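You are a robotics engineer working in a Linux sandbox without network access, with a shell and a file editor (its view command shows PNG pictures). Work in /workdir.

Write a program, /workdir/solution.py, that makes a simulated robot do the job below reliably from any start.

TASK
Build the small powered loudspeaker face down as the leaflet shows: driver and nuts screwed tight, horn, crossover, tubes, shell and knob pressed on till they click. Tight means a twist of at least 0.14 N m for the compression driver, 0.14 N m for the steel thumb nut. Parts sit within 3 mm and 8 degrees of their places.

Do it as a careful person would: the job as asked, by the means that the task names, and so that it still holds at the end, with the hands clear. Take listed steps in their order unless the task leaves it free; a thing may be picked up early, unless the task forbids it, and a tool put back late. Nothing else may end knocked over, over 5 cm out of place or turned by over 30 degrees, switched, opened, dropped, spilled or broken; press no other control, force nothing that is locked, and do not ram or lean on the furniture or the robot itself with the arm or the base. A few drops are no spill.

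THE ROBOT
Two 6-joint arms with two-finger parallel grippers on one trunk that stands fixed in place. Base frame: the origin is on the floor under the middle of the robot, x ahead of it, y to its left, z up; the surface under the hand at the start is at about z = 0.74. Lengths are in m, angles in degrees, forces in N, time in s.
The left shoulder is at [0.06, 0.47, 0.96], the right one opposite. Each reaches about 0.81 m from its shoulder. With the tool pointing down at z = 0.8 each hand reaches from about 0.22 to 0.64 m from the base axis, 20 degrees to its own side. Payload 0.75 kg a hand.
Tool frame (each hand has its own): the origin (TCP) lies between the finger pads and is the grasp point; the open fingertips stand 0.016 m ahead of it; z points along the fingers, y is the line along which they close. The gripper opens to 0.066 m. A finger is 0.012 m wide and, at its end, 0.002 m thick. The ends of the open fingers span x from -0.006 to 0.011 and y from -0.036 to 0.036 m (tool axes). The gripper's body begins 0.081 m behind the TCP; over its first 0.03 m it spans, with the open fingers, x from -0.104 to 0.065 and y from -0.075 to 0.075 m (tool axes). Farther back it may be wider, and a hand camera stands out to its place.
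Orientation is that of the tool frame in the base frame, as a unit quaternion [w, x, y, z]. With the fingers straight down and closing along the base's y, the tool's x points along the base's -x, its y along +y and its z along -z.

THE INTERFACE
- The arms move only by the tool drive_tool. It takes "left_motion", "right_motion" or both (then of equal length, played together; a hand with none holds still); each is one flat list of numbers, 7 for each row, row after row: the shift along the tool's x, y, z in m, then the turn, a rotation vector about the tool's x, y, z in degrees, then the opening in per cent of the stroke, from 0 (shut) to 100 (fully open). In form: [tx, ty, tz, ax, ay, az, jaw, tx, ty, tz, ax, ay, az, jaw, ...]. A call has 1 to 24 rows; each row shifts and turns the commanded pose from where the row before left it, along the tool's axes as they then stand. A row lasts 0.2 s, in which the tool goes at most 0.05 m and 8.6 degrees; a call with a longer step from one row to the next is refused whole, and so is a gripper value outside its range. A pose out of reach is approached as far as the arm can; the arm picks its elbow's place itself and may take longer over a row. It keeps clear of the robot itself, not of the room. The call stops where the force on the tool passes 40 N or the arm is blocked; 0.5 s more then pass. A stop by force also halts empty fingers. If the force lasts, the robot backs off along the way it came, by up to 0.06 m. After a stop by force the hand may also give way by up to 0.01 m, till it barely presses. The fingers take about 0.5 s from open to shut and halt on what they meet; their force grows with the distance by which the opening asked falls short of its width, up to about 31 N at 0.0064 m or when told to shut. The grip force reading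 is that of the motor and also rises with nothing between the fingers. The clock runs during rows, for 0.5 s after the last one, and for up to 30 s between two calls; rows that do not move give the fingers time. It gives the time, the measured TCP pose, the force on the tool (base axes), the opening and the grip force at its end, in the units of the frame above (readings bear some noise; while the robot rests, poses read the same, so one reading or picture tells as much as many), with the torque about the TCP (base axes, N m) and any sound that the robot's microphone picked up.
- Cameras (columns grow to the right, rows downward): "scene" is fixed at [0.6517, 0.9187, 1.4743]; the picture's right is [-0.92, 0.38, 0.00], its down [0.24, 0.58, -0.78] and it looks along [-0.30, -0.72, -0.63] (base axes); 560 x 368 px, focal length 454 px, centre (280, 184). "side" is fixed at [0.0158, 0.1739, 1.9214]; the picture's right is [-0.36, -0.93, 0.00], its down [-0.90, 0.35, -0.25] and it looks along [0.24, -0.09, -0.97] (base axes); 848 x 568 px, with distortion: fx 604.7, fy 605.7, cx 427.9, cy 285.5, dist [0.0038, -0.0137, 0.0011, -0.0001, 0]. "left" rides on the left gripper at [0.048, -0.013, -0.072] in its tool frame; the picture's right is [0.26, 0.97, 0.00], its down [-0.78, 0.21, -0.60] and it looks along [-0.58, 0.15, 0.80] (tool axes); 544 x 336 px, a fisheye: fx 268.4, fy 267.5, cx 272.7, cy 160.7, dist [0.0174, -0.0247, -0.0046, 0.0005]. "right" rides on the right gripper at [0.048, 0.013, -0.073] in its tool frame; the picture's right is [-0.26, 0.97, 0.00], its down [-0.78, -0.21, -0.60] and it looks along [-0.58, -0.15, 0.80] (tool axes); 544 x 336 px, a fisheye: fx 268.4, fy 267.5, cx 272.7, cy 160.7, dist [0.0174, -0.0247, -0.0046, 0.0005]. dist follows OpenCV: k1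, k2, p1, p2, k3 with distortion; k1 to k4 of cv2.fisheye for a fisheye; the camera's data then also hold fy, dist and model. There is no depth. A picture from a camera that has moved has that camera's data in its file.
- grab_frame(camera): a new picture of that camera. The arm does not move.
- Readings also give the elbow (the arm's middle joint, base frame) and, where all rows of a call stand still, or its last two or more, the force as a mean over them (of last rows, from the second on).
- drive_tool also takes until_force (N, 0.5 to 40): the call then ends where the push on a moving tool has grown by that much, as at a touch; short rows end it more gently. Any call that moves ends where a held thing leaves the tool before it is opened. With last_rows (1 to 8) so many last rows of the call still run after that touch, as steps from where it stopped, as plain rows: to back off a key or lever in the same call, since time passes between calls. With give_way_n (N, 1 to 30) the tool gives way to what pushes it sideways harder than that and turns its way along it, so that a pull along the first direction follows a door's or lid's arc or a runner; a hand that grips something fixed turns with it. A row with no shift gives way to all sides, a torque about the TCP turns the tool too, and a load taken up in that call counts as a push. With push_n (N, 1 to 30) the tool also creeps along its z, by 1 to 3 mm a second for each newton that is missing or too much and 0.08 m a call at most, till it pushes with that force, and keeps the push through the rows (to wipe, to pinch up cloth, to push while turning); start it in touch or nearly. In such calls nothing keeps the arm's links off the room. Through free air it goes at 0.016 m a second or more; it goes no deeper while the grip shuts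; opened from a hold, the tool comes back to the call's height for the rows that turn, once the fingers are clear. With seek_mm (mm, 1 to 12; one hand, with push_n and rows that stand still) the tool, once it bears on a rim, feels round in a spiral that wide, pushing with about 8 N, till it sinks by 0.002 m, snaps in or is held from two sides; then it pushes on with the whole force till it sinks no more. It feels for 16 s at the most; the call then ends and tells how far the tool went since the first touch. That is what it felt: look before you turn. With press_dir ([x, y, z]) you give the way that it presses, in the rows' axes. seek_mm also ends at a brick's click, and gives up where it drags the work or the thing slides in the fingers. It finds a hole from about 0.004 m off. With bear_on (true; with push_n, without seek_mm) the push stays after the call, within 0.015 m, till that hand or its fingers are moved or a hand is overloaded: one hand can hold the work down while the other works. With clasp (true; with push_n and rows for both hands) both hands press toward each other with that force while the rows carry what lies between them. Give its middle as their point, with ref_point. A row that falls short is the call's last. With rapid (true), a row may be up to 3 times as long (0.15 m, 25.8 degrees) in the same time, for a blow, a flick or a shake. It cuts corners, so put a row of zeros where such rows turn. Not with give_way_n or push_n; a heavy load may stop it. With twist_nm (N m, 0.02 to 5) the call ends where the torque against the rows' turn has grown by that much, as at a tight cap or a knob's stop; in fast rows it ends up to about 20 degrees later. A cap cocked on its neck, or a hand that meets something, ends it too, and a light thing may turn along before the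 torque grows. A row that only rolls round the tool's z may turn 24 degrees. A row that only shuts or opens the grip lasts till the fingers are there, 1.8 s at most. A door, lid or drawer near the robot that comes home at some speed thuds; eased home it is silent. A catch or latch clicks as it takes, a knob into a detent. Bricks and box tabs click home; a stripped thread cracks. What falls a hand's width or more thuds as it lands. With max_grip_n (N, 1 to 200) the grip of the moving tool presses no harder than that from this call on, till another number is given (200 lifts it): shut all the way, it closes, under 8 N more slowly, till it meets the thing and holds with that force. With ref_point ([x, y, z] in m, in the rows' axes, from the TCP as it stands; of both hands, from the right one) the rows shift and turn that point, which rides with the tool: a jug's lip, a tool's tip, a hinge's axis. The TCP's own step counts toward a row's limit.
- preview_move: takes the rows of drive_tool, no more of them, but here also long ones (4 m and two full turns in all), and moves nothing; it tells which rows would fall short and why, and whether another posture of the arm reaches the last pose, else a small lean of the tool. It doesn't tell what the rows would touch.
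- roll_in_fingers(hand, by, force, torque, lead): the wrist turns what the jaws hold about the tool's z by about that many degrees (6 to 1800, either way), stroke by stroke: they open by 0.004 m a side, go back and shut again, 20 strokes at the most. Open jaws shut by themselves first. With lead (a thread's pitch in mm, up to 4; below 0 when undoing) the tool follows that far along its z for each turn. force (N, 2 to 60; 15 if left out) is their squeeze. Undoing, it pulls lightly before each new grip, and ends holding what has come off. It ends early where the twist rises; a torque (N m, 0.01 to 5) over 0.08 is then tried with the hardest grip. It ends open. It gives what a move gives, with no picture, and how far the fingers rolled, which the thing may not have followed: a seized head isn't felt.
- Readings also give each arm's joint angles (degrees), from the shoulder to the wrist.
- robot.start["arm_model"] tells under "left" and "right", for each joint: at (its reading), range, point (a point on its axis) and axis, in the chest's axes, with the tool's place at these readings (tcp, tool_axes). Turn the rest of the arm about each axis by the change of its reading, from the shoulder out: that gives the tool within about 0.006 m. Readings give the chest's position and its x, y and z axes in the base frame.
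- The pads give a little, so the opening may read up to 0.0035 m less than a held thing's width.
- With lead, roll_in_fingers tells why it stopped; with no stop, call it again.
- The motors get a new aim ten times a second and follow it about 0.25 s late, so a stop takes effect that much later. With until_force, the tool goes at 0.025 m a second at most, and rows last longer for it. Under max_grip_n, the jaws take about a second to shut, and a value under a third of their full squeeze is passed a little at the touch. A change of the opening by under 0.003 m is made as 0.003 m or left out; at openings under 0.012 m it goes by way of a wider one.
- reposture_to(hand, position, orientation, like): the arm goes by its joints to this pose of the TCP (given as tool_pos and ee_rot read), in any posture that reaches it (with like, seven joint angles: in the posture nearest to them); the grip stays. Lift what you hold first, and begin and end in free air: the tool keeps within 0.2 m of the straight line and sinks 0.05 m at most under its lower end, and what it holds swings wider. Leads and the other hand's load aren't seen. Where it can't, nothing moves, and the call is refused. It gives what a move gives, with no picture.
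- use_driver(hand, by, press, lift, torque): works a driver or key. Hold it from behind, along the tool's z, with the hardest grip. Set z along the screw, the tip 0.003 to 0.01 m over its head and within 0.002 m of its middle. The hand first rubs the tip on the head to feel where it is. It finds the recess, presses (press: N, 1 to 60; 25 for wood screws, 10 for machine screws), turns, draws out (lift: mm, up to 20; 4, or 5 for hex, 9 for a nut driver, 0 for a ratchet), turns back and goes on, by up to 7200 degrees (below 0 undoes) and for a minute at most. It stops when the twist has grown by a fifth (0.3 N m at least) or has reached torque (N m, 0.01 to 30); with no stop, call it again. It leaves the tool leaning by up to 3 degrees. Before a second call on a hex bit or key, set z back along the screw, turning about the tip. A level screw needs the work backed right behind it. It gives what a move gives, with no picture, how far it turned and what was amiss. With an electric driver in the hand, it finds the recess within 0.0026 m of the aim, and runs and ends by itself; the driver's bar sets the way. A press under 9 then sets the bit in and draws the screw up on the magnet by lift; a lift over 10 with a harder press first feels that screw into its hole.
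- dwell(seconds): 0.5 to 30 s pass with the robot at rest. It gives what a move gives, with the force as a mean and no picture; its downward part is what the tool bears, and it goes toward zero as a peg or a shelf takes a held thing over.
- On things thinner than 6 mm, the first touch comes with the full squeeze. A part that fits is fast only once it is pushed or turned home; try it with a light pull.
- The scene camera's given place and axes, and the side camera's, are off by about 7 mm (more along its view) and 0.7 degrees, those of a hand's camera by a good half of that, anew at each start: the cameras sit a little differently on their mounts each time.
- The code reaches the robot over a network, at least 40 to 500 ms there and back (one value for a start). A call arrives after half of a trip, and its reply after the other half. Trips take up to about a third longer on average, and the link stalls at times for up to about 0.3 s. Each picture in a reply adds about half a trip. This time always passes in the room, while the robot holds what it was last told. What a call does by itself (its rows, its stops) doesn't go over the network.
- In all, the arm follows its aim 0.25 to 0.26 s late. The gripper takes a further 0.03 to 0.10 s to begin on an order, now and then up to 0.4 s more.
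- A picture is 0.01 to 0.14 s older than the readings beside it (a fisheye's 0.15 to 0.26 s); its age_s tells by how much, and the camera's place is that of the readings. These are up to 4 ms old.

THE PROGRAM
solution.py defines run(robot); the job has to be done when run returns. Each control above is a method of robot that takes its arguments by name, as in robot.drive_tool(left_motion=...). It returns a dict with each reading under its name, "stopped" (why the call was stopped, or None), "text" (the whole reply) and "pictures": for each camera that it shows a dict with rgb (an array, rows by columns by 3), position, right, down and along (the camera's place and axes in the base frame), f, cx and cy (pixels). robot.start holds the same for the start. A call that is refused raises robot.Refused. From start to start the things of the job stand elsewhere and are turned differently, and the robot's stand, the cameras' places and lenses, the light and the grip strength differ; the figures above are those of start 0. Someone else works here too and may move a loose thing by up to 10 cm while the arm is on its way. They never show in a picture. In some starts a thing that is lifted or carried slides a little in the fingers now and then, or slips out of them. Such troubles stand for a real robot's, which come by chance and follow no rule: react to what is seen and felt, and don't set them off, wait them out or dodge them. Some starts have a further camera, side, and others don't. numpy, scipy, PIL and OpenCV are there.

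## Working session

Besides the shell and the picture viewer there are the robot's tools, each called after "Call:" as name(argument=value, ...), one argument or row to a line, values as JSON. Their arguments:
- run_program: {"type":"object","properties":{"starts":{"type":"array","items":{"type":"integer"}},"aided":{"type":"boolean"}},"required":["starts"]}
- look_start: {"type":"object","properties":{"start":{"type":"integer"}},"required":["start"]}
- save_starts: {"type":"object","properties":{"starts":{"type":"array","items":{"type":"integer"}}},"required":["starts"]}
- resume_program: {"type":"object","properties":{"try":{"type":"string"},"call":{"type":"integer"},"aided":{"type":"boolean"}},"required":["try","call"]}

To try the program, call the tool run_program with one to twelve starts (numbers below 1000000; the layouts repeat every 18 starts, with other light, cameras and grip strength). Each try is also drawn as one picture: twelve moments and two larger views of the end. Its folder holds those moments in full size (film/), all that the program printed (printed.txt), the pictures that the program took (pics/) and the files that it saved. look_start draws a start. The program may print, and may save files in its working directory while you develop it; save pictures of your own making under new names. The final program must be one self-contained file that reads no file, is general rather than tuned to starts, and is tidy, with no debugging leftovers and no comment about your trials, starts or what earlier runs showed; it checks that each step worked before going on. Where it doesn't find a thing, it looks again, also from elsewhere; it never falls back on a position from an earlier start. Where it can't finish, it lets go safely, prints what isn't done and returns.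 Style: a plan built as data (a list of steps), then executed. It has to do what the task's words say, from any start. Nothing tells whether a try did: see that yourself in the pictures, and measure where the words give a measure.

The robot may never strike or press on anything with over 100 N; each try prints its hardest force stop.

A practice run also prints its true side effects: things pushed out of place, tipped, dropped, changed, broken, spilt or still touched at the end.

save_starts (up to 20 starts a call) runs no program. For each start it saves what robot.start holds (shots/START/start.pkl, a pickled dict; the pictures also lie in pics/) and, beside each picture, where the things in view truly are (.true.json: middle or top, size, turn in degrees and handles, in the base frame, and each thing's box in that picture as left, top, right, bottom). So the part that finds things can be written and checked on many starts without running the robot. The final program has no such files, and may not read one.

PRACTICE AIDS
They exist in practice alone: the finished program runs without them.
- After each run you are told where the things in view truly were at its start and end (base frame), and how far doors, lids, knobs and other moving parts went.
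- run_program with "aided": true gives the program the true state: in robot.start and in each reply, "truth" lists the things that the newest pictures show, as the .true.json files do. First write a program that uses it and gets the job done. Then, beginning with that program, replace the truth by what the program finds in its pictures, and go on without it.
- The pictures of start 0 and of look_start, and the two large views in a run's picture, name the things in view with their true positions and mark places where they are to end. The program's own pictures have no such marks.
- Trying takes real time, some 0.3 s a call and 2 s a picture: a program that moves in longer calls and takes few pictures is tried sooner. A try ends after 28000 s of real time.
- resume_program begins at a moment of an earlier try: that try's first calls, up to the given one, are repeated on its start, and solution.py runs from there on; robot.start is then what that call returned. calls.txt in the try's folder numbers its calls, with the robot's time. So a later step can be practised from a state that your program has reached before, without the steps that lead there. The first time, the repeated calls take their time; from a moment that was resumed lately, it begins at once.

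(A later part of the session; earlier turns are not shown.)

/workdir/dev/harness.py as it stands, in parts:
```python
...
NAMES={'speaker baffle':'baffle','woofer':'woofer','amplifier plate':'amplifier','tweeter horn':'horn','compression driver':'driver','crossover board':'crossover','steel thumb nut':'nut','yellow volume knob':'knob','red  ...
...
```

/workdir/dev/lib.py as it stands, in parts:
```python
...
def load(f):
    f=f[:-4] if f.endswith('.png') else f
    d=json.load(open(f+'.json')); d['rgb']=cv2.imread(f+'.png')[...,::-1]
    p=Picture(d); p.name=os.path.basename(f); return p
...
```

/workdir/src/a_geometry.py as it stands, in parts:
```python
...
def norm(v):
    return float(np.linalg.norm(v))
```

Call:
run_program(
  starts=[100,101,102,103,104,105,106,107,108,109,110,111],
  aided=true,
)

```text
start 100: the program ran to its end; ended at 1911 s after 1105 calls; force stops 0; side effects: none; picture: runs/024_start100/film.png
truly, at the start (base frame, m): speaker baffle middle [0.47, 0.097, 0.759], turned -87.0 degrees; woofer middle [0.489, -0.158, 0.768], turned -101.0 degrees; amplifier plate middle [0.498, -0.357, 0.756], turned 133.0 degrees; tweeter horn middle [0.298, -0.143, 0.762], turned -81.0 degrees; compression driver middle [0.323, 0.091, 0.754], turned 85.0 degrees; crossover board middle [0.283, -0.366, 0.75], turned -151.0 degrees; red port tube middle [0.295, -0.058, 0.753], turned -134.0 degrees; red port tube middle [0.267, -0.235, 0.753], turned -76.0 degrees; rear shell middle [0.47, 0.463, 0.795], turned -89.0 degrees; steel thumb nut middle [0.331, 0.165, 0.751], turned 27.0 degrees; steel thumb nut middle [0.275, 0.026, 0.751], turned -6.0 degrees; steel thumb nut middle [0.237, 0.03, 0.751], turned -93.0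 degrees; steel thumb nut middle [0.319, 0.229, 0.751], turned 135.0 degrees; yellow volume knob middle [0.263, 0.136, 0.748], turned 157.0 degrees
truly, at the end (base frame, m): speaker baffle middle [0.418, 0.016, 0.759], turned -68.0 degrees; woofer middle [0.392, 0.078, 0.788], turned 22.0 degrees; amplifier plate middle [0.418, 0.018, 0.859], turned -68.0 degrees; tweeter horn middle [0.451, -0.065, 0.783], turned -68.0 degrees; compression driver middle [0.451, -0.065, 0.81], turned -147.0 degrees; crossover board middle [0.427, -0.006, 0.775], turned 112.0 degrees; red port tube middle [0.515, -0.052, 0.788], turned 62.0 degrees; red port tube middle [0.396, -0.1, 0.788], turned 53.0 degrees; rear shell middle [0.424, 0.002, 0.815], turned -68.0 degrees; steel thumb nut middle [0.327, 0.107, 0.775], turned -144.0 degrees; steel thumb nut middle [0.447, -0.055, 0.868], turned 77.0 degrees; steel thumb nut middle [0.389, 0.088, 0.868], turned 136.0 degrees; steel thumb nut middle [0.457, 0.052, 0.775], turned -35.0 degrees; yellow volume knob middle [0.456, -0.006, 0.868], turned -77.0 degrees
truly, parts that move: bench power supply amps knob turns from 0 (shut) to 270 (open) degrees: 0 at the start, 0 to 0 on the way, 0 at the end; bench power supply volts knob turns from 0 (shut) to 270 (open) degrees: 0 at the start, 0 to 0 on the way, 0 at the end; power button slides from 0 (shut) to 2 (open) mm: -0 at the start, -0 to -0 on the way, -0 at the end
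second port tube: the tube does not click
finished

start 101: the program ran to its end; ended at 2091 s after 1149 calls; force stops 0; side effects: none; picture: runs/024_start101/film.png
truly, at the start (base frame, m): speaker baffle middle [0.445, 0.045, 0.759], turned -100.0 degrees; woofer middle [0.487, -0.248, 0.768], turned 23.0 degrees; amplifier plate middle [0.535, -0.466, 0.756], turned -148.0 degrees; tweeter horn middle [0.343, -0.194, 0.762], turned 19.0 degrees; compression driver middle [0.265, -0.295, 0.754], turned -4.0 degrees; crossover board middle [0.298, -0.433, 0.75], turned 114.0 degrees; red port tube middle [0.275, -0.032, 0.753], turned -105.0 degrees; red port tube middle [0.252, -0.204, 0.753], turned -36.0 degrees; rear shell middle [0.419, 0.396, 0.795], turned -8.0 degrees; steel thumb nut middle [0.237, 0.055, 0.751], turned -35.0 degrees; steel thumb nut middle [0.231, 0.12, 0.751], turned -99.0 degrees; steel thumb nut middle [0.277, 0.131, 0.751], turned -128.0 degrees; steel thumb nut middle [0.369, -0.309, 0.751], turned 44.0 degrees; yellow volume knob middle [0.278, -0.081, 0.748], turned 163.0 degrees
truly, at the end (base frame, m): speaker baffle middle [0.402, 0.01, 0.759], turned -64.0 degrees; woofer middle [0.371, 0.07, 0.788], turned -154.0 degrees; amplifier plate middle [0.402, 0.011, 0.859], turned -63.0 degrees; tweeter horn middle [0.441, -0.069, 0.783], turned 116.0 degrees; compression driver middle [0.441, -0.069, 0.81], turned -172.0 degrees; crossover board middle [0.412, -0.011, 0.775], turned -63.0 degrees; red port tube middle [0.389, -0.108, 0.788], turned 180.0 degrees; red port tube middle [0.503, -0.051, 0.788], turned 100.0 degrees; rear shell middle [0.408, -0.003, 0.815], turned -63.0 degrees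; steel thumb nut middle [0.304, 0.094, 0.775], turned -84.0 degrees; steel thumb nut middle [0.439, 0.048, 0.775], turned 34.0 degrees; steel thumb nut middle [0.367, 0.079, 0.868], turned -98.0 degrees; steel thumb nut middle [0.436, -0.059, 0.868], turned -92.0 degrees; yellow volume knob middle [0.441, -0.009, 0.868], turned -171.0 degrees
truly, parts that move: bench power supply amps knob turns from 0 (shut) to 270 (open) degrees: 0 at the start, 0 to 0 on the way, 0 at the end; bench power supply volts knob turns from 0 (shut) to 270 (open) degrees: 0 at the start, 0 to 0 on the way, 0 at the end; power button slides from 0 (shut) to 2 (open) mm: -0 at the start, -0 to -0 on the way, -0 at the end
second port tube: the tube does not click
volume knob: the knob does not click
finished

start 102: the program ran to its end; ended at 2427 s after 1297 calls; force stops 0; side effects: none; picture: runs/024_start102/film.png
truly, at the start (base frame, m): speaker baffle middle [0.493, 0.087, 0.759], turned -92.0 degrees; woofer middle [0.565, -0.149, 0.768], turned -97.0 degrees; amplifier plate middle [0.596, -0.344, 0.756], turned -54.0 degrees; tweeter horn middle [0.361, -0.138, 0.762], turned 62.0 degrees; compression driver middle [0.298, -0.257, 0.754], turned 83.0 degrees; crossover board middle [0.393, -0.342, 0.75], turned -66.0 degrees; red port tube middle [0.309, -0.015, 0.753], turned -141.0 degrees; red port tube middle [0.279, -0.15, 0.753], turned 0.0 degrees; rear shell middle [0.466, 0.442, 0.795], turned -13.0 degrees; steel thumb nut middle [0.453, 0.28, 0.751], turned 7.0 degrees; steel thumb nut middle [0.299, 0.045, 0.751], turned 65.0 degrees; steel thumb nut middle [0.326, 0.148, 0.751], turned 48.0 degrees; steel thumb nut middle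 [0.35, 0.055, 0.751], turned -93.0 degrees; yellow volume knob middle [0.345, 0.23, 0.748], turned -12.0 degrees
truly, at the end (base frame, m): speaker baffle middle [0.379, -0.033, 0.759], turned -104.0 degrees; woofer middle [0.396, 0.034, 0.788], turned -104.0 degrees; amplifier plate middle [0.38, -0.032, 0.859], turned -104.0 degrees; tweeter horn middle [0.358, -0.118, 0.783], turned 76.0 degrees; compression driver middle [0.358, -0.118, 0.81], turned -119.0 degrees; crossover board middle [0.373, -0.056, 0.775], turned -104.0 degrees; red port tube middle [0.417, -0.145, 0.788], turned 160.0 degrees; red port tube middle [0.293, -0.115, 0.788], turned 32.0 degrees; rear shell middle [0.376, -0.047, 0.815], turned -104.0 degrees; steel thumb nut middle [0.397, 0.042, 0.868], turned 115.0 degrees; steel thumb nut middle [0.432, -0.028, 0.775], turned 156.0 degrees; steel thumb nut middle [0.359, 0.094, 0.775], turned -113.0 degrees; steel thumb nut middle [0.361, -0.108, 0.868], turned -89.0 degrees; yellow volume knob middle [0.397, -0.074, 0.868], turned 80.0 degrees
truly, parts that move: bench power supply amps knob turns from 0 (shut) to 270 (open) degrees: 0 at the start, 0 to 0 on the way, 0 at the end; bench power supply volts knob turns from 0 (shut) to 270 (open) degrees: 0 at the start, 0 to 0 on the way, 0 at the end; power button slides from 0 (shut) to 2 (open) mm: -0 at the start, -0 to -0 on the way, -0 at the end
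first port tube: the tube does not click
second port tube: the tube does not click
volume knob: the fingers did not close on the baffle
volume knob: the fingers did not close on the baffle
volume knob: the fingers did not close on the baffle
finished

start 103: the program ran to its end; ended at 2069 s after 1127 calls; force stops 0; side effects: none; picture: runs/024_start103/film.png
truly, at the start (base frame, m): speaker baffle middle [0.44, 0.08, 0.759], turned -90.0 degrees; woofer middle [0.503, -0.142, 0.768], turned -88.0 degrees; amplifier plate middle [0.485, -0.388, 0.756], turned -76.0 degrees; tweeter horn middle [0.373, -0.167, 0.762], turned -131.0 degrees; compression driver middle [0.302, -0.296, 0.754], turned -55.0 degrees; crossover board middle [0.222, -0.288, 0.75], turned -8.0 degrees; red port tube middle [0.238, 0.015, 0.753], turned 100.0 degrees; red port tube middle [0.346, -0.421, 0.753], turned 109.0 degrees; rear shell middle [0.356, 0.409, 0.795], turned -89.0 degrees; steel thumb nut middle [0.27, 0.122, 0.751], turned -104.0 degrees; steel thumb nut middle [0.305, 0.209, 0.751], turned -52.0 degrees; steel thumb nut middle [0.233, 0.079, 0.751], turned -54.0 degrees; steel thumb nut middle [0.303, -0.011, 0.751], turned -90.0 degrees; yellow volume knob middle [0.288, -0.163, 0.748], turned -96.0 degrees
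truly, at the end (base frame, m): speaker baffle middle [0.399, 0.031, 0.759], turned -89.0 degrees; woofer middle [0.397, 0.1, 0.788], turned 1.0 degrees; amplifier plate middle [0.399, 0.032, 0.859], turned -90.0 degrees; tweeter horn middle [0.4, -0.057, 0.783], turned 91.0 degrees; compression driver middle [0.4, -0.057, 0.81], turned -68.0 degrees; crossover board middle [0.399, 0.007, 0.775], turned 91.0 degrees; red port tube middle [0.336, -0.07, 0.788], turned 44.0 degrees; rear shell middle [0.399, 0.016, 0.815], turned -89.0 degrees; steel thumb nut middle [0.398, 0.108, 0.868], turned 83.0 degrees; steel thumb nut middle [0.448, 0.049, 0.775], turned 131.0 degrees; steel thumb nut middle [0.347, 0.148, 0.775], turned -96.0 degrees; steel thumb nut middle [0.399, -0.046, 0.868], turned 10.0 degrees; yellow volume knob middle [0.425, -0.004, 0.868], turned -127.0 degrees
truly, parts that move: bench power supply volts knob turns from 0 (shut) to 270 (open) degrees: 0 at the start, 0 to 0 on the way, 0 at the end; bench power supply amps knob turns from 0 (shut) to 270 (open) degrees: 0 at the start, 0 to 0 on the way, 0 at the end; power button slides from 0 (shut) to 2 (open) mm: -0 at the start, -0 to -0 on the way, -0 at the end
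woofer: the woofer is not where it was
finished

start 104: the program ran to its end; ended at 2394 s after 1148 calls; force stops 0; side effects: none; picture: runs/024_start104/film.png
truly, at the start (base frame, m): speaker baffle middle [0.48, 0.071, 0.759], turned -92.0 degrees; woofer middle [0.569, -0.16, 0.768], turned -96.0 degrees; amplifier plate middle [0.588, -0.4, 0.756], turned -127.0 degrees; tweeter horn middle [0.378, -0.227, 0.762], turned -105.0 degrees; compression driver middle [0.434, -0.393, 0.754], turned 23.0 degrees; crossover board middle [0.329, -0.414, 0.75], turned 39.0 degrees; red port tube middle [0.335, -0.033, 0.753], turned -32.0 degrees; red port tube middle [0.261, -0.028, 0.753], turned 122.0 degrees; rear shell middle [0.462, 0.418, 0.795], turned 141.0 degrees; steel thumb nut middle [0.333, 0.053, 0.751], turned -96.0 degrees; steel thumb nut middle [0.354, -0.118, 0.751], turned 79.0 degrees; steel thumb nut middle [0.304, 0.131, 0.751], turned 40.0 degrees; steel thumb nut middle [0.397, -0.321, 0.751], turned 82.0 degrees; yellow volume knob middle [0.445, -0.114, 0.748], turned -67.0 degrees
truly, at the end (base frame, m): speaker baffle middle [0.393, 0.029, 0.759], turned -67.0 degrees; woofer middle [0.367, 0.093, 0.788], turned -67.0 degrees; amplifier plate middle [0.393, 0.031, 0.859], turned -67.0 degrees; tweeter horn middle [0.427, -0.052, 0.783], turned 113.0 degrees; compression driver middle [0.427, -0.052, 0.81], turned 153.0 degrees; crossover board middle [0.402, 0.007, 0.775], turned -68.0 degrees; red port tube middle [0.372, -0.088, 0.788], turned 176.0 degrees; red port tube middle [0.49, -0.038, 0.788], turned 98.0 degrees; rear shell middle [0.399, 0.015, 0.815], turned -67.0 degrees; steel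 thumb nut middle [0.363, 0.1, 0.868], turned -67.0 degrees; steel thumb nut middle [0.423, -0.042, 0.868], turned 78.0 degrees; steel thumb nut middle [0.432, 0.065, 0.775], turned -41.0 degrees; steel thumb nut middle [0.301, 0.119, 0.775], turned -73.0 degrees; yellow volume knob middle [0.431, 0.007, 0.868], turned 17.0 degrees
truly, parts that move: bench power supply amps knob turns from 0 (shut) to 270 (open) degrees: 0 at the start, 0 to 0 on the way, 0 at the end; bench power supply volts knob turns from 0 (shut) to 270 (open) degrees: 0 at the start, 0 to 0 on the way, 0 at the end; power button slides from 0 (shut) to 2 (open) mm: -0 at the start, -0 to -0 on the way, -0 at the end
woofer: the tube is not where it was
second port tube: the tube does not click
finished

start 105: the program ran to its end; ended at 2244 s after 1128 calls; force stops 0; side effects: none; picture: runs/024_start105/film.png
truly, at the start (base frame, m): speaker baffle middle [0.44, 0.08, 0.759], turned -90.0 degrees; woofer middle [0.511, -0.161, 0.768], turned -90.0 degrees; amplifier plate middle [0.574, -0.369, 0.756], turned -90.0 degrees; tweeter horn middle [0.328, -0.149, 0.762], turned -39.0 degrees; compression driver middle [0.363, -0.306, 0.754], turned -2.0 degrees; crossover board middle [0.301, -0.275, 0.75], turned 179.0 degrees; red port tube middle [0.276, 0.162, 0.753], turned -148.0 degrees; red port tube middle [0.413, -0.412, 0.753], turned 75.0 degrees; rear shell middle [0.403, 0.47, 0.795], turned 55.0 degrees; steel thumb nut middle [0.234, 0.039, 0.751], turned 77.0 degrees; steel thumb nut middle [0.284, 0.091, 0.751], turned 79.0 degrees; steel thumb nut middle [0.29, -0.031, 0.751], turned -137.0 degrees; steel thumb nut middle [0.246, -0.264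, 0.751], turned 92.0 degrees; yellow volume knob middle [0.225, -0.122, 0.748], turned -18.0 degrees; leaflet middle [0.73, -0.007, 0.873], turned -91.0 degrees
truly, at the end (base frame, m): speaker baffle middle [0.381, -0.05, 0.759], turned -98.0 degrees; woofer middle [0.391, 0.017, 0.788], turned 82.0 degrees; amplifier plate middle [0.381, -0.05, 0.859], turned -98.0 degrees; tweeter horn middle [0.368, -0.137, 0.783], turned 82.0 degrees; compression driver middle [0.368, -0.137, 0.81], turned -173.0 degrees; crossover board middle [0.378, -0.074, 0.775], turned -98.0 degrees; red port tube middle [0.43, -0.158, 0.788], turned -130.0 degrees; red port tube middle [0.303, -0.139, 0.788], turned 129.0 degrees; rear shell middle [0.379, -0.065, 0.815], turned -99.0 degrees; steel thumb nut middle [0.349, 0.074, 0.775], turned 132.0 degrees; steel thumb nut middle [0.393, 0.026, 0.868], turned -7.0 degrees; steel thumb nut middle [0.37, -0.126, 0.868], turned -175.0 degrees; steel thumb nut middle [0.433, -0.039, 0.775], turned -58.0 degrees; yellow volume knob middle [0.402, -0.09, 0.868], turned -161.0 degrees
truly, parts that move: bench power supply amps knob turns from 0 (shut) to 270 (open) degrees: 0 at the start, 0 to 0 on the way, 0 at the end; bench power supply volts knob turns from 0 (shut) to 270 (open) degrees: 0 at the start, 0 to 0 on the way, 0 at the end; power button slides from 0 (shut) to 2 (open) mm: -0 at the start, -0 to -0 on the way, -0 at the end
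second woofer nut: the fingers did not close on the nut
first port tube: the tube does not click
finished

start 106: the program ran to its end; ended at 4016 s after 2001 calls; force stops 0; side effects: none; picture: runs/024_start106/film.png
truly, at the start (base frame, m): speaker baffle middle [0.523, 0.073, 0.759], turned -88.0 degrees; woofer middle [0.612, -0.159, 0.768], turned -89.0 degrees; amplifier plate middle [0.579, -0.365, 0.756], turned 19.0 degrees; tweeter horn middle [0.481, -0.162, 0.762], turned -120.0 degrees; compression driver middle [0.328, -0.273, 0.754], turned 39.0 degrees; crossover board middle [0.386, -0.426, 0.75], turned -76.0 degrees; red port tube middle [0.358, 0.058, 0.753], turned 87.0 degrees; red port tube middle [0.37, -0.187, 0.753], turned -154.0 degrees; rear shell middle [0.518, 0.475, 0.795], turned 113.0 degrees; steel thumb nut middle [0.375, 0.16, 0.751], turned 80.0 degrees; steel thumb nut middle [0.391, -0.067, 0.751], turned -171.0 degrees; steel thumb nut middle [0.386, 0.232, 0.751], turned -164.0 degrees; steel thumb nut middle [0.323, -0.122, 0.751], turned 31.0 degrees; yellow volume knob middle [0.418, -0.259, 0.748], turned -177.0 degrees
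truly, at the end (base frame, m): speaker baffle middle [0.383, 0.033, 0.759], turned -81.0 degrees; woofer middle [0.372, 0.099, 0.788], turned -81.0 degrees; amplifier plate middle [0.384, 0.034, 0.859], turned -81.0 degrees; tweeter horn middle [0.397, -0.054, 0.783], turned 99.0 degrees; compression driver middle [0.397, -0.054, 0.81], turned -71.0 degrees; crossover board middle [0.387, 0.009, 0.775], turned 99.0 degrees; red port tube middle [0.462, -0.056, 0.788], turned 26.0 degrees; red port tube middle [0.335, -0.076, 0.788], turned 40.0 degrees; rear shell middle [0.385, 0.018, 0.815], turned -81.0 degrees; steel thumb nut middle [0.15, 0.172, 0.056], turned 80.0 degrees; steel thumb nut middle [0.315, 0.142, 0.775], turned -127.0 degrees; steel thumb nut middle [0.371, 0.109, 0.868], turned -34.0 degrees; steel thumb nut middle [0.43, 0.059, 0.775], turned -50.0 degrees; yellow volume knob middle [0.418, -0.259, 0.748], turned -177.0 degrees
truly, parts that move: bench power supply amps knob turns from 0 (shut) to 270 (open) degrees: 0 at the start, 0 to 0 on the way, 0 at the end; bench power supply volts knob turns from 0 (shut) to 270 (open) degrees: 0 at the start, 0 to 0 on the way, 0 at the end; power button slides from 0 (shut) to 2 (open) mm: -0 at the start, -0 to -0 on the way, -0 at the end
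woofer: the nut slipped out of the fingers
horn: the horn slipped out of the fingers
first port tube: the tube does not click
second port tube: the tube does not click
rear shell: the shell slipped out of the fingers
second plate nut: a nut is missing
second plate nut: a nut is missing
second plate nut: a nut is missing
second plate nut: a nut is missing
second plate nut: a nut is missing
crash

start 107: the program ran to its end; ended at 3984 s after 1896 calls; force stops 0; side effects: sp nut on the floor; picture: runs/024_start107/film.png
truly, at the start (base frame, m): speaker baffle middle [0.561, 0.135, 0.759], turned -106.0 degrees; woofer middle [0.627, -0.154, 0.768], turned 174.0 degrees; amplifier plate middle [0.557, -0.357, 0.756], turned 4.0 degrees; tweeter horn middle [0.487, -0.102, 0.762], turned -96.0 degrees; compression driver middle [0.32, -0.241, 0.754], turned -142.0 degrees; crossover board middle [0.384, -0.388, 0.75], turned 19.0 degrees; red port tube middle [0.437, -0.205, 0.753], turned -46.0 degrees; red port tube middle [0.345, -0.072, 0.753], turned 76.0 degrees; rear shell middle [0.519, 0.511, 0.795], turned 122.0 degrees; steel thumb nut middle [0.323, 0.168, 0.751], turned 154.0 degrees; steel thumb nut middle [0.399, 0.044, 0.751], turned 71.0 degrees; steel thumb nut middle [0.312, -0.005, 0.751], turned -69.0 degrees; steel thumb nut middle [0.358, -0.011, 0.751], turned 152.0 degrees; yellow volume knob middle [0.508, -0.215, 0.748], turned 145.0 degrees
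truly, at the end (base frame, m): speaker baffle middle [0.371, -0.101, 0.759], turned -96.0 degrees; woofer middle [0.379, -0.033, 0.788], turned 174.0 degrees; amplifier plate middle [0.371, -0.101, 0.859], turned -96.0 degrees; tweeter horn middle [0.361, -0.189, 0.783], turned 84.0 degrees; compression driver middle [0.361, -0.189, 0.81], turned 163.0 degrees; crossover board middle [0.368, -0.125, 0.775], turned -96.0 degrees; red port tube middle [0.296, -0.194, 0.788], turned -85.0 degrees; red port tube middle [0.424, -0.208, 0.788], turned -112.0 degrees; rear shell middle [0.369, -0.116, 0.815], turned -96.0 degrees; steel thumb nut middle [0.121, 0.156, 0.011], turned 70.0 degrees; steel thumb nut middle [0.334, 0.021, 0.775], turned -159.0 degrees; steel thumb nut middle [0.422, -0.089, 0.775], turned 145.0 degrees; steel thumb nut middle [0.379, -0.025, 0.868], turned -126.0 degrees; yellow volume knob middle [0.508, -0.215, 0.748], turned 145.0 degrees
truly, parts that move: bench power supply amps knob turns from 0 (shut) to 270 (open) degrees: 0 at the start, 0 to 0 on the way, 0 at the end; bench power supply volts knob turns from 0 (shut) to 270 (open) degrees: 0 at the start, 0 to 0 on the way, 0 at the end; power button slides from 0 (shut) to 2 (open) mm: -0 at the start, -0 to -0 on the way, -0 at the end
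woofer: the nut slipped out of the fingers
first woofer nut: the nut is not where it was
first woofer nut: the fingers did not close on the nut
second woofer nut: the nut is not where it was
second port tube: the tube does not click
first plate nut: the nut slipped out of the fingers
second plate nut: a nut is missing
second plate nut: a nut is missing
second plate nut: a nut is missing
second plate nut: a nut is missing
second plate nut: a nut is missing
second plate nut: a nut is missing
second plate nut: a nut is missing
second plate nut: a nut is missing
crash

start 108: the program ran to its end; ended at 2311 s after 1350 calls; force stops 0; side effects: none; picture: runs/024_start108/film.png
truly, at the start (base frame, m): speaker baffle middle [0.44, 0.08, 0.759], turned -90.0 degrees; woofer middle [0.499, -0.163, 0.768], turned -98.0 degrees; amplifier plate middle [0.428, -0.381, 0.756], turned 11.0 degrees; tweeter horn middle [0.287, 0.001, 0.762], turned 94.0 degrees; compression driver middle [0.276, -0.227, 0.754], turned -90.0 degrees; crossover board middle [0.23, -0.354, 0.75], turned 18.0 degrees; red port tube middle [0.364, -0.188, 0.753], turned 53.0 degrees; red port tube middle [0.238, -0.1, 0.753], turned 46.0 degrees; rear shell middle [0.428, 0.454, 0.795], turned 120.0 degrees; steel thumb nut middle [0.233, 0.337, 0.751], turned 60.0 degrees; steel thumb nut middle [0.225, 0.105, 0.751], turned -33.0 degrees; steel thumb nut middle [0.323, -0.1, 0.751], turned -102.0 degrees; steel thumb nut middle [0.611, 0.05, 0.751], turned 173.0 degrees; yellow volume knob middle [0.288, 0.207, 0.748], turned -124.0 degrees; leaflet middle [0.751, 0.073, 0.873], turned -94.0 degrees
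truly, at the end (base frame, m): speaker baffle middle [0.398, 0.057, 0.759], turned 24.0 degrees; woofer middle [0.336, 0.029, 0.788], turned 114.0 degrees; amplifier plate middle [0.397, 0.058, 0.859], turned 24.0 degrees; tweeter horn middle [0.478, 0.093, 0.783], turned 24.0 degrees; compression driver middle [0.478, 0.093, 0.81], turned -14.0 degrees; crossover board middle [0.42, 0.067, 0.775], turned -156.0 degrees; red port tube middle [0.515, 0.04, 0.788], turned 159.0 degrees; red port tube middle [0.463, 0.156, 0.788], turned 6.0 degrees; rear shell middle [0.412, 0.063, 0.815], turned 24.0 degrees; steel thumb nut middle [0.361, 0.096, 0.775], turned -95.0 degrees; steel thumb nut middle [0.468, 0.089, 0.868], turned -81.0 degrees; steel thumb nut middle [0.328, 0.026, 0.868], turned -43.0 degrees; steel thumb nut middle [0.311, -0.036, 0.775], turned 84.0 degrees; yellow volume knob middle [0.419, 0.096, 0.868], turned 173.0 degrees
truly, parts that move: bench power supply amps knob turns from 0 (shut) to 270 (open) degrees: 0 at the start, 0 to 0 on the way, 0 at the end; bench power supply volts knob turns from 0 (shut) to 270 (open) degrees: 0 at the start, 0 to 0 on the way, 0 at the end; power button slides from 0 (shut) to 2 (open) mm: -0 at the start, -0 to -0 on the way, -0 at the end
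second woofer nut: the nut is not where it was
horn: the horn slipped out of the fingers
compression driver: the driver slipped out of the fingers
compression driver: the hand has no room to turn the driver
second port tube: the tube does not click
finished

start 109: the program ran to its end; ended at 2256 s after 1095 calls; force stops 0; side effects: none; picture: runs/024_start109/film.png
truly, at the start (base frame, m): speaker baffle middle [0.44, 0.03, 0.759], turned -90.0 degrees; woofer middle [0.509, -0.199, 0.768], turned -97.0 degrees; amplifier plate middle [0.556, -0.378, 0.756], turned -14.0 degrees; tweeter horn middle [0.366, -0.191, 0.762], turned -158.0 degrees; compression driver middle [0.297, -0.333, 0.754], turned -109.0 degrees; crossover board middle [0.283, -0.468, 0.75], turned -180.0 degrees; red port tube middle [0.26, -0.208, 0.753], turned -155.0 degrees; red port tube middle [0.231, -0.045, 0.753], turned 16.0 degrees; rear shell middle [0.439, 0.389, 0.795], turned 110.0 degrees; steel thumb nut middle [0.279, 0.116, 0.751], turned 172.0 degrees; steel thumb nut middle [0.274, -0.134, 0.751], turned -17.0 degrees; steel thumb nut middle [0.303, -0.08, 0.751], turned 109.0 degrees; steel thumb nut middle [0.369, -0.297, 0.751], turned -109.0 degrees; yellow volume knob middle [0.215, -0.399, 0.748], turned 170.0 degrees
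truly, at the end (base frame, m): speaker baffle middle [0.385, 0.021, 0.759], turned -81.0 degrees; woofer middle [0.375, 0.088, 0.788], turned -80.0 degrees; amplifier plate middle [0.386, 0.022, 0.859], turned -81.0 degrees; tweeter horn middle [0.4, -0.065, 0.783], turned -81.0 degrees; compression driver middle [0.4, -0.065, 0.81], turned -85.0 degrees; crossover board middle [0.389, -0.002, 0.775], turned 100.0 degrees; red port tube middle [0.338, -0.088, 0.788], turned 37.0 degrees; red port tube middle [0.465, -0.067, 0.788], turned -154.0 degrees; rear shell middle [0.388, 0.007, 0.815], turned -81.0 degrees; steel thumb nut middle [0.373, 0.097, 0.868], turned 112.0 degrees; steel thumb nut middle [0.398, -0.054, 0.868], turned -115.0 degrees; steel thumb nut middle [0.317, 0.13, 0.775], turned 5.0 degrees; steel thumb nut middle [0.432, 0.047, 0.775], turned 112.0 degrees; yellow volume knob middle [0.417, -0.009, 0.868], turned 73.0 degrees
truly, parts that move: bench power supply amps knob turns from 0 (shut) to 270 (open) degrees: 0 at the start, 0 to 0 on the way, 0 at the end; bench power supply volts knob turns from 0 (shut) to 270 (open) degrees: 0 at the start, 0 to 0 on the way, 0 at the end; power button slides from 0 (shut) to 2 (open) mm: -0 at the start, -0 to -0 on the way, -0 at the end
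woofer: the nut is not where it was
second port tube: the tube does not click
finished

start 110: the program ran to its end; ended at 2560 s after 1531 calls; force stops 0; side effects: none; picture: runs/024_start110/film.png
truly, at the start (base frame, m): speaker baffle middle [0.5, 0.069, 0.759], turned -91.0 degrees; woofer middle [0.55, -0.16, 0.768], turned -87.0 degrees; amplifier plate middle [0.635, -0.361, 0.756], turned -168.0 degrees; tweeter horn middle [0.387, -0.139, 0.762], turned -86.0 degrees; compression driver middle [0.371, -0.296, 0.754], turned -139.0 degrees; crossover board middle [0.401, -0.422, 0.75], turned -99.0 degrees; red port tube middle [0.247, 0.205, 0.753], turned 17.0 degrees; red port tube middle [0.306, 0.065, 0.753], turned -73.0 degrees; rear shell middle [0.517, 0.45, 0.795], turned -180.0 degrees; steel thumb nut middle [0.296, -0.006, 0.751], turned -39.0 degrees; steel thumb nut middle [0.33, 0.241, 0.751], turned -101.0 degrees; steel thumb nut middle [0.454, 0.302, 0.751], turned -29.0 degrees; steel thumb nut middle [0.329, 0.342, 0.751], turned 172.0 degrees; yellow volume knob middle [0.369, 0.071, 0.748], turned -51.0 degrees
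truly, at the end (base frame, m): speaker baffle middle [0.359, 0.051, 0.759], turned -70.0 degrees; woofer middle [0.336, 0.115, 0.788], turned -70.0 degrees; amplifier plate middle [0.359, 0.051, 0.859], turned -71.0 degrees; tweeter horn middle [0.388, -0.032, 0.783], turned -71.0 degrees; compression driver middle [0.388, -0.032, 0.81], turned -59.0 degrees; crossover board middle [0.367, 0.029, 0.775], turned 110.0 degrees; red port tube middle [0.453, -0.022, 0.788], turned -11.0 degrees; red port tube middle [0.332, -0.064, 0.788], turned 152.0 degrees; rear shell middle [0.364, 0.037, 0.815], turned -71.0 degrees; steel thumb nut middle [0.385, -0.021, 0.868], turned -133.0 degrees; steel thumb nut middle [0.272, 0.146, 0.775], turned -106.0 degrees; steel thumb nut middle [0.333, 0.124, 0.868], turned -27.0 degrees; steel thumb nut middle [0.4, 0.085, 0.775], turned 56.0 degrees; yellow volume knob middle [0.396, 0.026, 0.868], turned 13.0 degrees
truly, parts that move: bench power supply amps knob turns from 0 (shut) to 270 (open) degrees: 0 at the start, 0 to 0 on the way, 0 at the end; bench power supply volts knob turns from 0 (shut) to 270 (open) degrees: 0 at the start, 0 to 0 on the way, 0 at the end; power button slides from 0 (shut) to 2 (open) mm: -0 at the start, -0 to -0 on the way, -0 at the end
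woofer: the tube slipped out of the fingers
woofer: the knob is not where it was
second woofer nut: the nut slipped out of the fingers
horn: the horn slipped out of the fingers
second port tube: the tube does not click
finished

start 111: the program ran to its end; ended at 2134 s after 1088 calls; force stops 0; side effects: none; picture: runs/024_start111/film.png
truly, at the start (base frame, m): speaker baffle middle [0.505, 0.046, 0.759], turned -84.0 degrees; woofer middle [0.578, -0.21, 0.768], turned -85.0 degrees; amplifier plate middle [0.587, -0.415, 0.756], turned 105.0 degrees; tweeter horn middle [0.447, -0.199, 0.762], turned -80.0 degrees; compression driver middle [0.344, -0.31, 0.754], turned 80.0 degrees; crossover board middle [0.407, -0.502, 0.75], turned -120.0 degrees; red port tube middle [0.354, 0.046, 0.753], turned -27.0 degrees; red port tube middle [0.283, -0.04, 0.753], turned -101.0 degrees; rear shell middle [0.428, 0.361, 0.795], turned -2.0 degrees; steel thumb nut middle [0.275, 0.083, 0.751], turned 138.0 degrees; steel thumb nut middle [0.296, 0.195, 0.751], turned 164.0 degrees; steel thumb nut middle [0.309, -0.107, 0.751], turned 106.0 degrees; steel thumb nut middle [0.331, -0.162, 0.751], turned 162.0 degrees; yellow volume knob middle [0.348, -0.22, 0.748], turned -84.0 degrees
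truly, at the end (base frame, m): speaker baffle middle [0.412, 0.011, 0.759], turned -67.0 degrees; woofer middle [0.385, 0.073, 0.788], turned -67.0 degrees; amplifier plate middle [0.412, 0.012, 0.859], turned -67.0 degrees; tweeter horn middle [0.446, -0.07, 0.783], turned 114.0 degrees; compression driver middle [0.446, -0.07, 0.81], turned -77.0 degrees; crossover board middle [0.421, -0.011, 0.775], turned 113.0 degrees; red port tube middle [0.392, -0.106, 0.788], turned 65.0 degrees; red port tube middle [0.51, -0.056, 0.788], turned 144.0 degrees; rear shell middle [0.417, -0.003, 0.815], turned -67.0 degrees; steel thumb nut middle [0.451, 0.047, 0.775], turned 96.0 degrees; steel thumb nut middle [0.382, 0.082, 0.868], turned -151.0 degrees; steel thumb nut middle [0.441, -0.06, 0.868], turned 100.0 degrees; steel thumb nut middle [0.319, 0.1, 0.775], turned -115.0 degrees; yellow volume knob middle [0.45, -0.011, 0.868], turned -107.0 degrees
truly, parts that move: bench power supply amps knob turns from 0 (shut) to 270 (open) degrees: 0 at the start, 0 to 0 on the way, 0 at the end; bench power supply volts knob turns from 0 (shut) to 270 (open) degrees: 0 at the start, 0 to 0 on the way, 0 at the end; power button slides from 0 (shut) to 2 (open) mm: -0 at the start, -0 to -0 on the way, -0 at the end
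first port tube: the tube does not click
finished
```

```bash
cd /workdir; for r in runs/024_start{106,107,108,110}; do echo == $r; awk '/drive_tool/{prev=last; last=$0} /^carry/{c=$0} /TROUBLE.*slipped/{print c; print substr(prev,1,90); print substr(last,1,175); f=1} /^found/&&f{print; f=0}' $r/log.txt | cut -c1-175; done
```

```text
== runs/024_start106
carry Leg(left nut tilt 0 from (374.3,160.9,740.0) yaw -0.0 tilt 0.0 to (445.0,270.0,740.0) yaw 30.0 tilt 0.0 cost 0.0 last=False)
  #125 t=288.2 drive_tool {'left_motion': 5} pos=[0.3733, 0.158, 0.7949] F=[-0.3, -0.6, -2
  #127 t=290.9 drive_tool {'left_motion': 24} pos=[0.3845, 0.173, 0.8106] F=[2.7, -1.8, -1.3] M=[0.02, 0.05, -0.01] w=0.0 g=22.6 STOP stopped in row 6 (left hand): the held th
found nut (672.2,308.4,740.0) yaw -0.0 tilt 0.0
carry Leg(right horn tilt 0 from (480.0,-162.5,740.2) yaw 60.2 tilt 0.1 to (396.0,-54.1,760.2) yaw 102.2 tilt 0.1 cost 0.0 last=True)
  #691 t=1346.1 drive_tool {'right_motion': 5} pos=[0.4804, -0.1583, 0.8056] F=[0.3, 0.0, 
  #693 t=1349.0 drive_tool {'right_motion': 13} pos=[0.4505, -0.1197, 0.8527] F=[-2.7, -2.2, -0.7] M=[-0.03, -0.02, -0.06] w=0.0 g=19.9 STOP stopped in row 6 (right hand): the
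found horn (472.3,-146.8,740.0) yaw 78.4 tilt 0.0
carry Leg(left shell tilt 0 from (525.5,463.9,740.4) yaw 112.3 tilt 0.1 to (378.6,32.3,759.9) yaw -80.3 tilt 0.0 cost 0.2 last=True)
  #1247 t=2463.8 drive_tool {'left_motion': 5} pos=[0.5861, 0.4974, 0.8507] F=[0.9, 0.6, -
  #1249 t=2467.1 drive_tool {'left_motion': 24} pos=[0.5771, 0.4807, 0.9487] F=[-0.8, -0.3, -0.1] M=[0.02, -0.03, -0.05] w=0.0 g=20.9 STOP stopped in row 6 (left hand): the he
found shell (584.1,482.4,740.0) yaw 113.8 tilt 0.0
== runs/024_start107
carry Leg(left nut tilt 8 from (357.5,-8.2,740.0) yaw 0.0 tilt 0.0 to (385.0,315.0,740.0) yaw 90.0 tilt 0.0 cost 0.3 last=False)
  #122 t=271.6 drive_tool {'left_motion': 5} pos=[0.3559, -0.0174, 0.7997] F=[2.3, -1.1, -
  #124 t=275.7 drive_tool {'left_motion': 24} pos=[0.3798, 0.0936, 0.7989] F=[-0.1, 0.6, -0.4] M=[0.0, -0.01, 0.03] w=0.0 g=22.7 STOP stopped in row 9 (left hand): the held th
found nut (347.7,161.7,762.0) yaw 0.0 tilt 180.0
carry Leg(left nut tilt 42 from (355.7,409.5,750.5) yaw -79.7 tilt 90.0 to (383.6,-20.0,856.7) yaw -126.7 tilt 0.2 cost 10.4 last=True)
  #1185 t=2426.6 drive_tool {'left_motion': 1, 'max_grip_n': 200} pos=[0.3541, 0.4369, 0.7
  #1186 t=2428.6 drive_tool {'left_motion': 5} pos=[0.3555, 0.4373, 0.7819] F=[0.7, 0.8, -2.6] M=[0.04, -0.01, 0.02] w=0.0 g=22.1 STOP stopped in row 5 (left hand): the held t
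found nut (353.3,451.6,762.0) yaw 0.0 tilt 180.0
== runs/024_start108
carry Leg(right horn tilt 0 from (295.0,-494.9,740.2) yaw 44.8 tilt 0.0 to (250.0,30.0,740.0) yaw 0.0 tilt 0.0 cost 0.1 last=False)
  #529 t=949.3 drive_tool {'right_motion': 5} pos=[0.2898, -0.4918, 0.8068] F=[-0.8, 0.5, 
  #531 t=954.2 drive_tool {'right_motion': 21} pos=[0.2534, 0.0275, 0.8095] F=[1.0, 0.8, 0.2] M=[0.01, -0.02, 0.02] w=0.0 g=21.7 STOP stopped in row 21 (right hand): the held 
found horn (258.1,26.6,740.0) yaw 178.1 tilt 0.0
carry Leg(right driver tilt 48 from (278.1,-226.7,739.4) yaw -0.0 tilt 0.0 to (551.2,53.4,796.1) yaw 39.1 tilt 0.1 cost 9.4 last=True)
  #596 t=1072.3 drive_tool {'right_motion': 1, 'max_grip_n': 200} pos=[0.277, -0.2247, 0.7
  #597 t=1074.0 drive_tool {'right_motion': 5} pos=[0.2777, -0.223, 0.7945] F=[0.3, 1.3, -1.0] M=[0.01, -0.02, 0.02] w=0.0 g=15.3 STOP stopped in row 5 (right hand): the held 
found driver (277.5,-220.9,740.0) yaw -0.0 tilt 0.0
== runs/024_start110
carry Leg(left tube tilt 2 from (279.8,59.9,753.2) yaw 17.7 tilt 90.0 to (320.2,587.9,753.3) yaw -100.0 tilt 90.0 cost 0.1 last=False)
  #91 t=188.5 drive_tool {'left_motion': 5} pos=[0.3113, 0.0614, 0.7905] F=[1.0, -0.3, -2.
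  #93 t=191.3 drive_tool {'left_motion': 24} pos=[0.32, 0.2441, 0.8501] F=[0.8, -1.9, -0.4] M=[0.04, 0.03, 0.0] w=0.0 g=23.7 STOP stopped in row 9 (left hand): the held thing 
found tube (314.5,168.6,753.3) yaw 29.4 tilt 90.0
carry Leg(left nut tilt 0 from (324.4,346.4,739.9) yaw -0.0 tilt 0.0 to (403.1,71.3,764.0) yaw -25.5 tilt 0.1 cost 0.1 last=True)
  #346 t=659.5 drive_tool {'left_motion': 5} pos=[0.3289, 0.3405, 0.7947] F=[-0.1, -0.1, -
  #348 t=661.4 drive_tool {'left_motion': 17} pos=[0.3345, 0.3263, 0.8703] F=[-1.7, 1.2, -0.2] M=[-0.04, -0.04, -0.04] w=0.0 g=22.7 STOP stopped in row 4 (left hand): the held
found nut (282.6,336.5,762.0) yaw 90.0 tilt 180.0
carry Leg(right horn tilt 0 from (384.3,-195.2,740.4) yaw 104.9 tilt 0.0 to (395.2,-24.8,760.0) yaw 112.2 tilt 0.1 cost 0.2 last=True)
  #830 t=1377.5 drive_tool {'right_motion': 5} pos=[0.3841, -0.2005, 0.808] F=[-0.2, 1.3, 
  #832 t=1379.9 drive_tool {'right_motion': 24} pos=[0.3821, -0.1846, 0.8536] F=[-1.2, -1.7, -0.1] M=[-0.01, 0.01, 0.03] w=0.0 g=25.0 STOP stopped in row 7 (right hand): the h
found horn (381.9,-189.7,740.0) yaw 96.4 tilt 0.0
```

View /workdir/runs/024_start107/film.png

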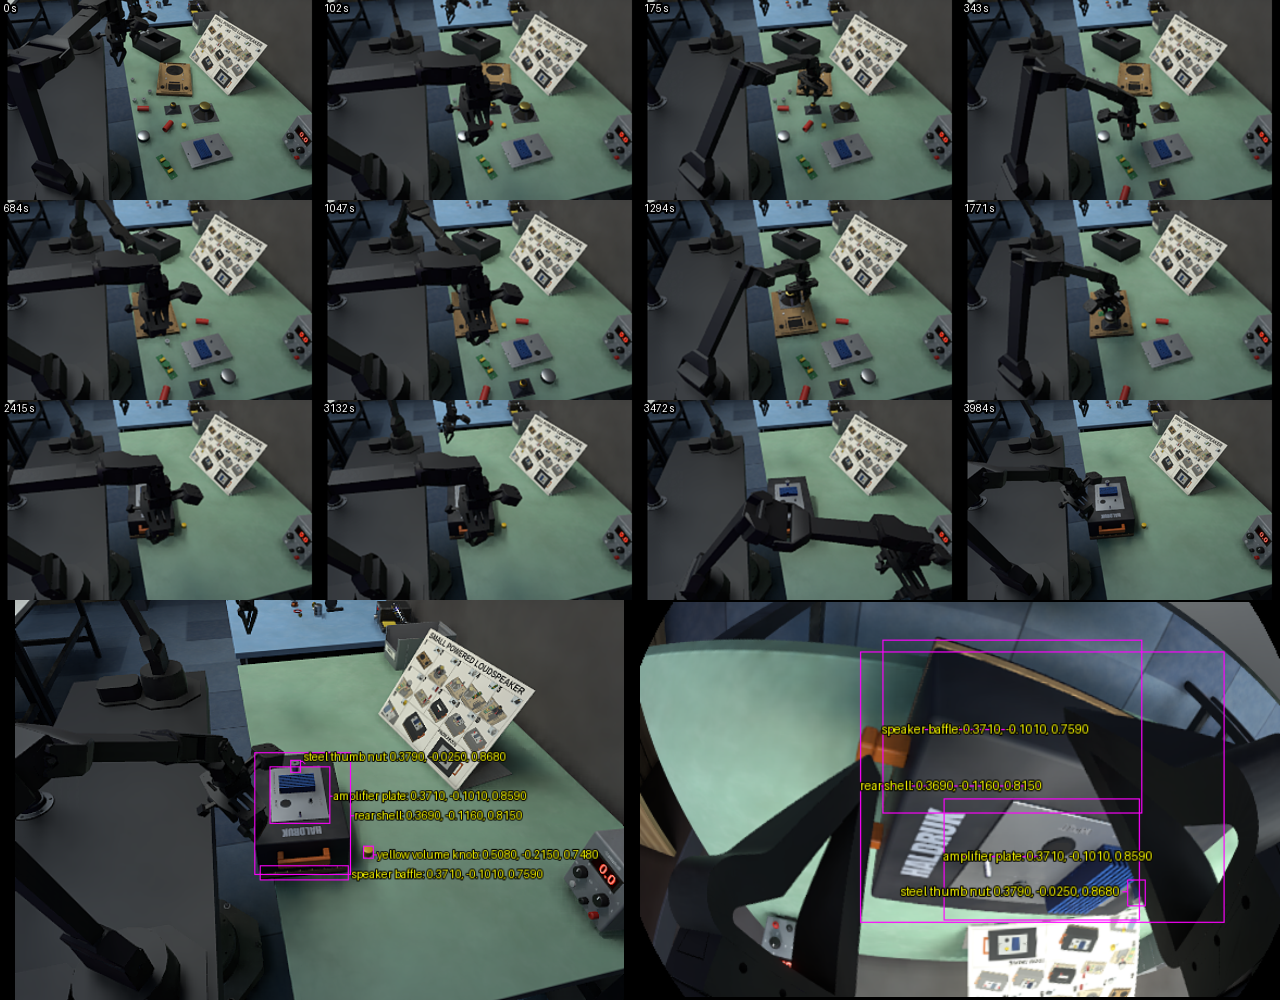

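```bash
cd /workdir && cat > dev/trk.py <<'EOF'
"""trk.py run kind from to : where the things of a kind truly were, printed when it changes"""
from harness import *
run,kind,a,b=sys.argv[1],sys.argv[2],int(sys.argv[3]),int(sys.argv[4]); seen=[]
for f in sorted(glob.glob(f'/workdir/runs/{run}/fit/*.pkl')):
    n=int(f[-8:-4])
    if not a<=n<=b: continue
    d=pickle.load(open(f,'rb'))
    for u in d[5]:
        if NAMES.get(u['name'])==kind and not any(norm(np.array(u['centre'])-c)<.003 and abs(u['tilt']-t)<10 for c,t in seen):
            seen.append((np.array(u['centre']),u['tilt'])); print(n,u['centre'],'tilt',u['tilt'],'yaw',u['yaw'],'| tool',d[2][:3,3].round(3))
EOF
cd dev; python3 trk.py 024_start106 nut 100 200; echo; python3 trk.py 024_start107 nut 100 700; cd ..; awk '/#124 /{f=1} f' runs/024_start107/log.txt | grep -v "drive_tool\|look \|candidate\|aligned\|rolled\|CHECK\|let_go\|release\|take_stock\|inspect" | head -60 | cut -c1-170
```

```text
100 [0.375, 0.16, 0.751] tilt 0 yaw 80.0 | tool [ 0.492 -0.27   0.809]
100 [0.489, -0.269, 0.751] tilt 0 yaw 54.0 | tool [ 0.492 -0.27   0.809]
100 [0.386, 0.232, 0.751] tilt 0 yaw -164.0 | tool [ 0.492 -0.27   0.809]
100 [0.323, -0.122, 0.751] tilt 0 yaw 31.0 | tool [ 0.492 -0.27   0.809]
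108 [0.322, -0.124, 0.78] tilt 0 yaw 31.0 | tool [ 0.32  -0.122  0.794]
110 [0.387, -0.329, 0.781] tilt 1 yaw 91.0 | tool [ 0.383 -0.328  0.796]
115 [0.387, -0.329, 0.751] tilt 0 yaw 91.0 | tool [ 0.383 -0.327  0.811]
126 [0.375, 0.16, 0.78] tilt 0 yaw 81.0 | tool [0.373 0.158 0.795]
133 [0.15, 0.172, 0.056] tilt 90 yaw 80.0 | tool [0.364 0.162 0.938]

102 [0.323, 0.168, 0.751] tilt 0 yaw 154.0 | tool [0.403 0.047 0.837]
102 [0.399, 0.044, 0.751] tilt 0 yaw 71.0 | tool [0.403 0.047 0.837]
102 [0.312, -0.005, 0.751] tilt 0 yaw -69.0 | tool [0.403 0.047 0.837]
102 [0.358, -0.011, 0.751] tilt 0 yaw 152.0 | tool [0.403 0.047 0.837]
108 [0.399, 0.044, 0.78] tilt 0 yaw 70.0 | tool [0.4   0.048 0.793]
110 [0.343, 0.266, 0.782] tilt 1 yaw -21.0 | tool [0.34  0.268 0.796]
115 [0.343, 0.266, 0.751] tilt 0 yaw -20.0 | tool [0.339 0.268 0.809]
123 [0.358, -0.012, 0.782] tilt 0 yaw 154.0 | tool [ 0.358 -0.009  0.797]
130 [0.35, 0.159, 0.751] tilt 180 yaw 177.0 | tool [0.324 0.089 0.942]
155 [0.312, -0.004, 0.781] tilt 0 yaw -69.0 | tool [ 0.312 -0.     0.794]
157 [0.413, -0.289, 0.783] tilt 0 yaw 7.0 | tool [ 0.414 -0.285  0.797]
162 [0.412, -0.288, 0.751] tilt 0 yaw 7.0 | tool [ 0.412 -0.285  0.809]
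173 [0.35, 0.161, 0.78] tilt 179 yaw 178.0 | tool [0.345 0.165 0.79 ]
176 [0.358, 0.325, 0.781] tilt 180 yaw 43.0 | tool [0.357 0.33  0.791]
TROUBLE woofer the nut slipped out of the fingers
found nut (347.7,161.7,762.0) yaw 0.0 tilt 180.0
  rests nut [  2.  -5. -10.  -7.  -8. -13. -11.  -1.  -6.  -5. -12.  -5.  -4.  -5.  -3.  -3.  24.  24.]
restation woofer
carry Leg(right nut tilt 0 from (311.4,-2.4,740.0) yaw -0.0 tilt 0.0 to (415.0,-285.0,740.0) yaw 165.0 tilt 0.0 cost 0.0 last=False)
lay right (415.0,-285.0,740.0) yaw 165.0 tilt 0.0
carry Leg(left nut tilt 0 from (347.8,161.6,762.0) yaw 127.9 tilt 180.0 to (355.0,330.0,762.0) yaw 0.0 tilt 180.0 cost 0.1 last=False)
lay left (355.0,330.0,762.0) yaw 0.0 tilt 180.0
drag Leg(left baffle tilt 0 from (560.1,140.2,739.9) yaw -105.7 tilt 0.0 to (380.1,5.2,739.9) yaw -85.7 tilt 0.0 cost 0.0 last=True)
fit woofer
carry Leg(right woofer tilt 32 from (628.9,-148.8,739.8) yaw 85.0 tilt 0.0 to (380.7,77.5,759.8) yaw -174.8 tilt 0.1 cost 5.4 last=True)
seat right woofer (-68.0,0.0,20.0) yaw -90.0 tilt 0.0
  entered? [ 0.9  0.9  6.2 -0.1  0.1 -0. ]
fit first woofer nut
carry Leg(left nut tilt 0 from (320.6,170.9,740.0) yaw 0.0 tilt 0.0 to (326.2,124.2,764.0) yaw -39.8 tilt 0.1 cost 1.1 last=True)
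TROUBLE first woofer nut the nut is not where it was
fit first woofer nut
unblock nut first woofer nut
restation first woofer nut nut
carry Leg(right driver tilt 0 from (322.0,-238.9,739.6) yaw -0.0 tilt 0.0 to (595.0,-480.0,740.0) yaw 75.0 tilt 0.0 cost 0.0 last=False)
lay right (595.0,-480.0,740.0) yaw 75.0 tilt 0.0
carry Leg(right tube tilt 10 from (418.5,-220.7,753.2) yaw 44.5 tilt 90.0 to (620.8,-219.4,753.3) yaw 160.0 tilt 90.0 cost 1.0 last=False)
lay right (620.8,-219.4,753.3) yaw 160.0 tilt 90.0
drag Leg(right baffle tilt 0 from (386.7,11.1,740.0) yaw -84.9 tilt 0.1 to (398.7,-108.9,740.0) yaw -94.9 tilt 0.1 cost 0.0 last=True)
carry Leg(left nut tilt 0 from (325.3,144.4,740.0) yaw -90.0 tilt 0.0 to (347.4,23.6,764.0) yaw -62.6 tilt 0.1 cost 0.1 last=True)
TROUBLE first woofer nut the fingers did not close on the nut
struck off nut 0.03
found nut (688.7,330.9,740.0) yaw -0.0 tilt 0.0
  rests nut [-55. -63. -62. -63. -61. -49. -50. -60. -59. -59. -60. -62. -54. -43. -59. -63. -61. -55.]
struck off nut 0.03
fit first woofer nut
carry Leg(left nut tilt 0 from (339.8,269.8,740.0) yaw -90.0 tilt 0.0 to (345.9,23.0,764.0) yaw 147.8 tilt 0.1 cost 0.1 last=True)
seat left first woofer nut (-118.0,-50.0,24.0) yaw -120.0 tilt 0.0
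  entered? [-0.1 -0.   5.4  0.4 -0.1  0.3]
screw first woofer nut
fit second woofer nut
carry Leg(right nut tilt 0 from (414.1,-285.2,740.1) yaw 165.0 tilt 0.0 to (438.9,-75.8,763.9) yaw -47.4 tilt 0.1 cost 0.1 last=True)
TROUBLE second woofer nut the nut is not where it was
struck off nut 0.02
found nut (467.4,-266.3,740.0) yaw 0.0 tilt 0.0
  rests nut [ 16. -19. -23. -20. -17. -25. -28. -29. -28. -31. -26. -19. -18. -20. -19. -24.  -5.  16.]
fit second woofer nut
carry Leg(right nut tilt 0 from (467.5,-266.4,740.0) yaw 0.0 tilt 0.0 to (439.2,-76.3,763.9) yaw 102.5 tilt 0.1 cost 0.1 last=True)
seat right second woofer nut (-18.0,50.0,24.0) yaw -165.0 tilt 0.0
  entered? [-0.3 -0.   5.7  0.3 -0.3  0. ]
screw second woofer nut
fit crossover
carry Leg(right crossover tilt 0 from (387.0,-387.1,740.1) yaw 20.0 tilt 0.0 to (374.5,-117.3,765.2) yaw -95.1 tilt 0.1 cost 0.1 last=True)
seat right crossover (24.0,0.0,25.2) yaw 0.0 tilt 0.0
  entered? [-0.3  0.1  1.1  0.   0.1  0. ]
  pushed 8.0 0.0
  pushed 13.0 -0.0
  pushed 17.0 -0.1
  pushed 21.0 -1.3
fit horn
carry Leg(right horn tilt 0 from (490.1,-494.9,740.6) yaw -90.3 tilt 0.0 to (368.9,-181.2,760.0) yaw -95.3 tilt 0.1 cost 0.0 last=True)
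seat right horn (88.0,-0.0,20.0) yaw 0.0 tilt 0.0
  entered? [-0.4 -0.1  2.  -0.1 -0.  -0.1]
  pushed 8.0 0.0
  pushed 13.0 0.0
```

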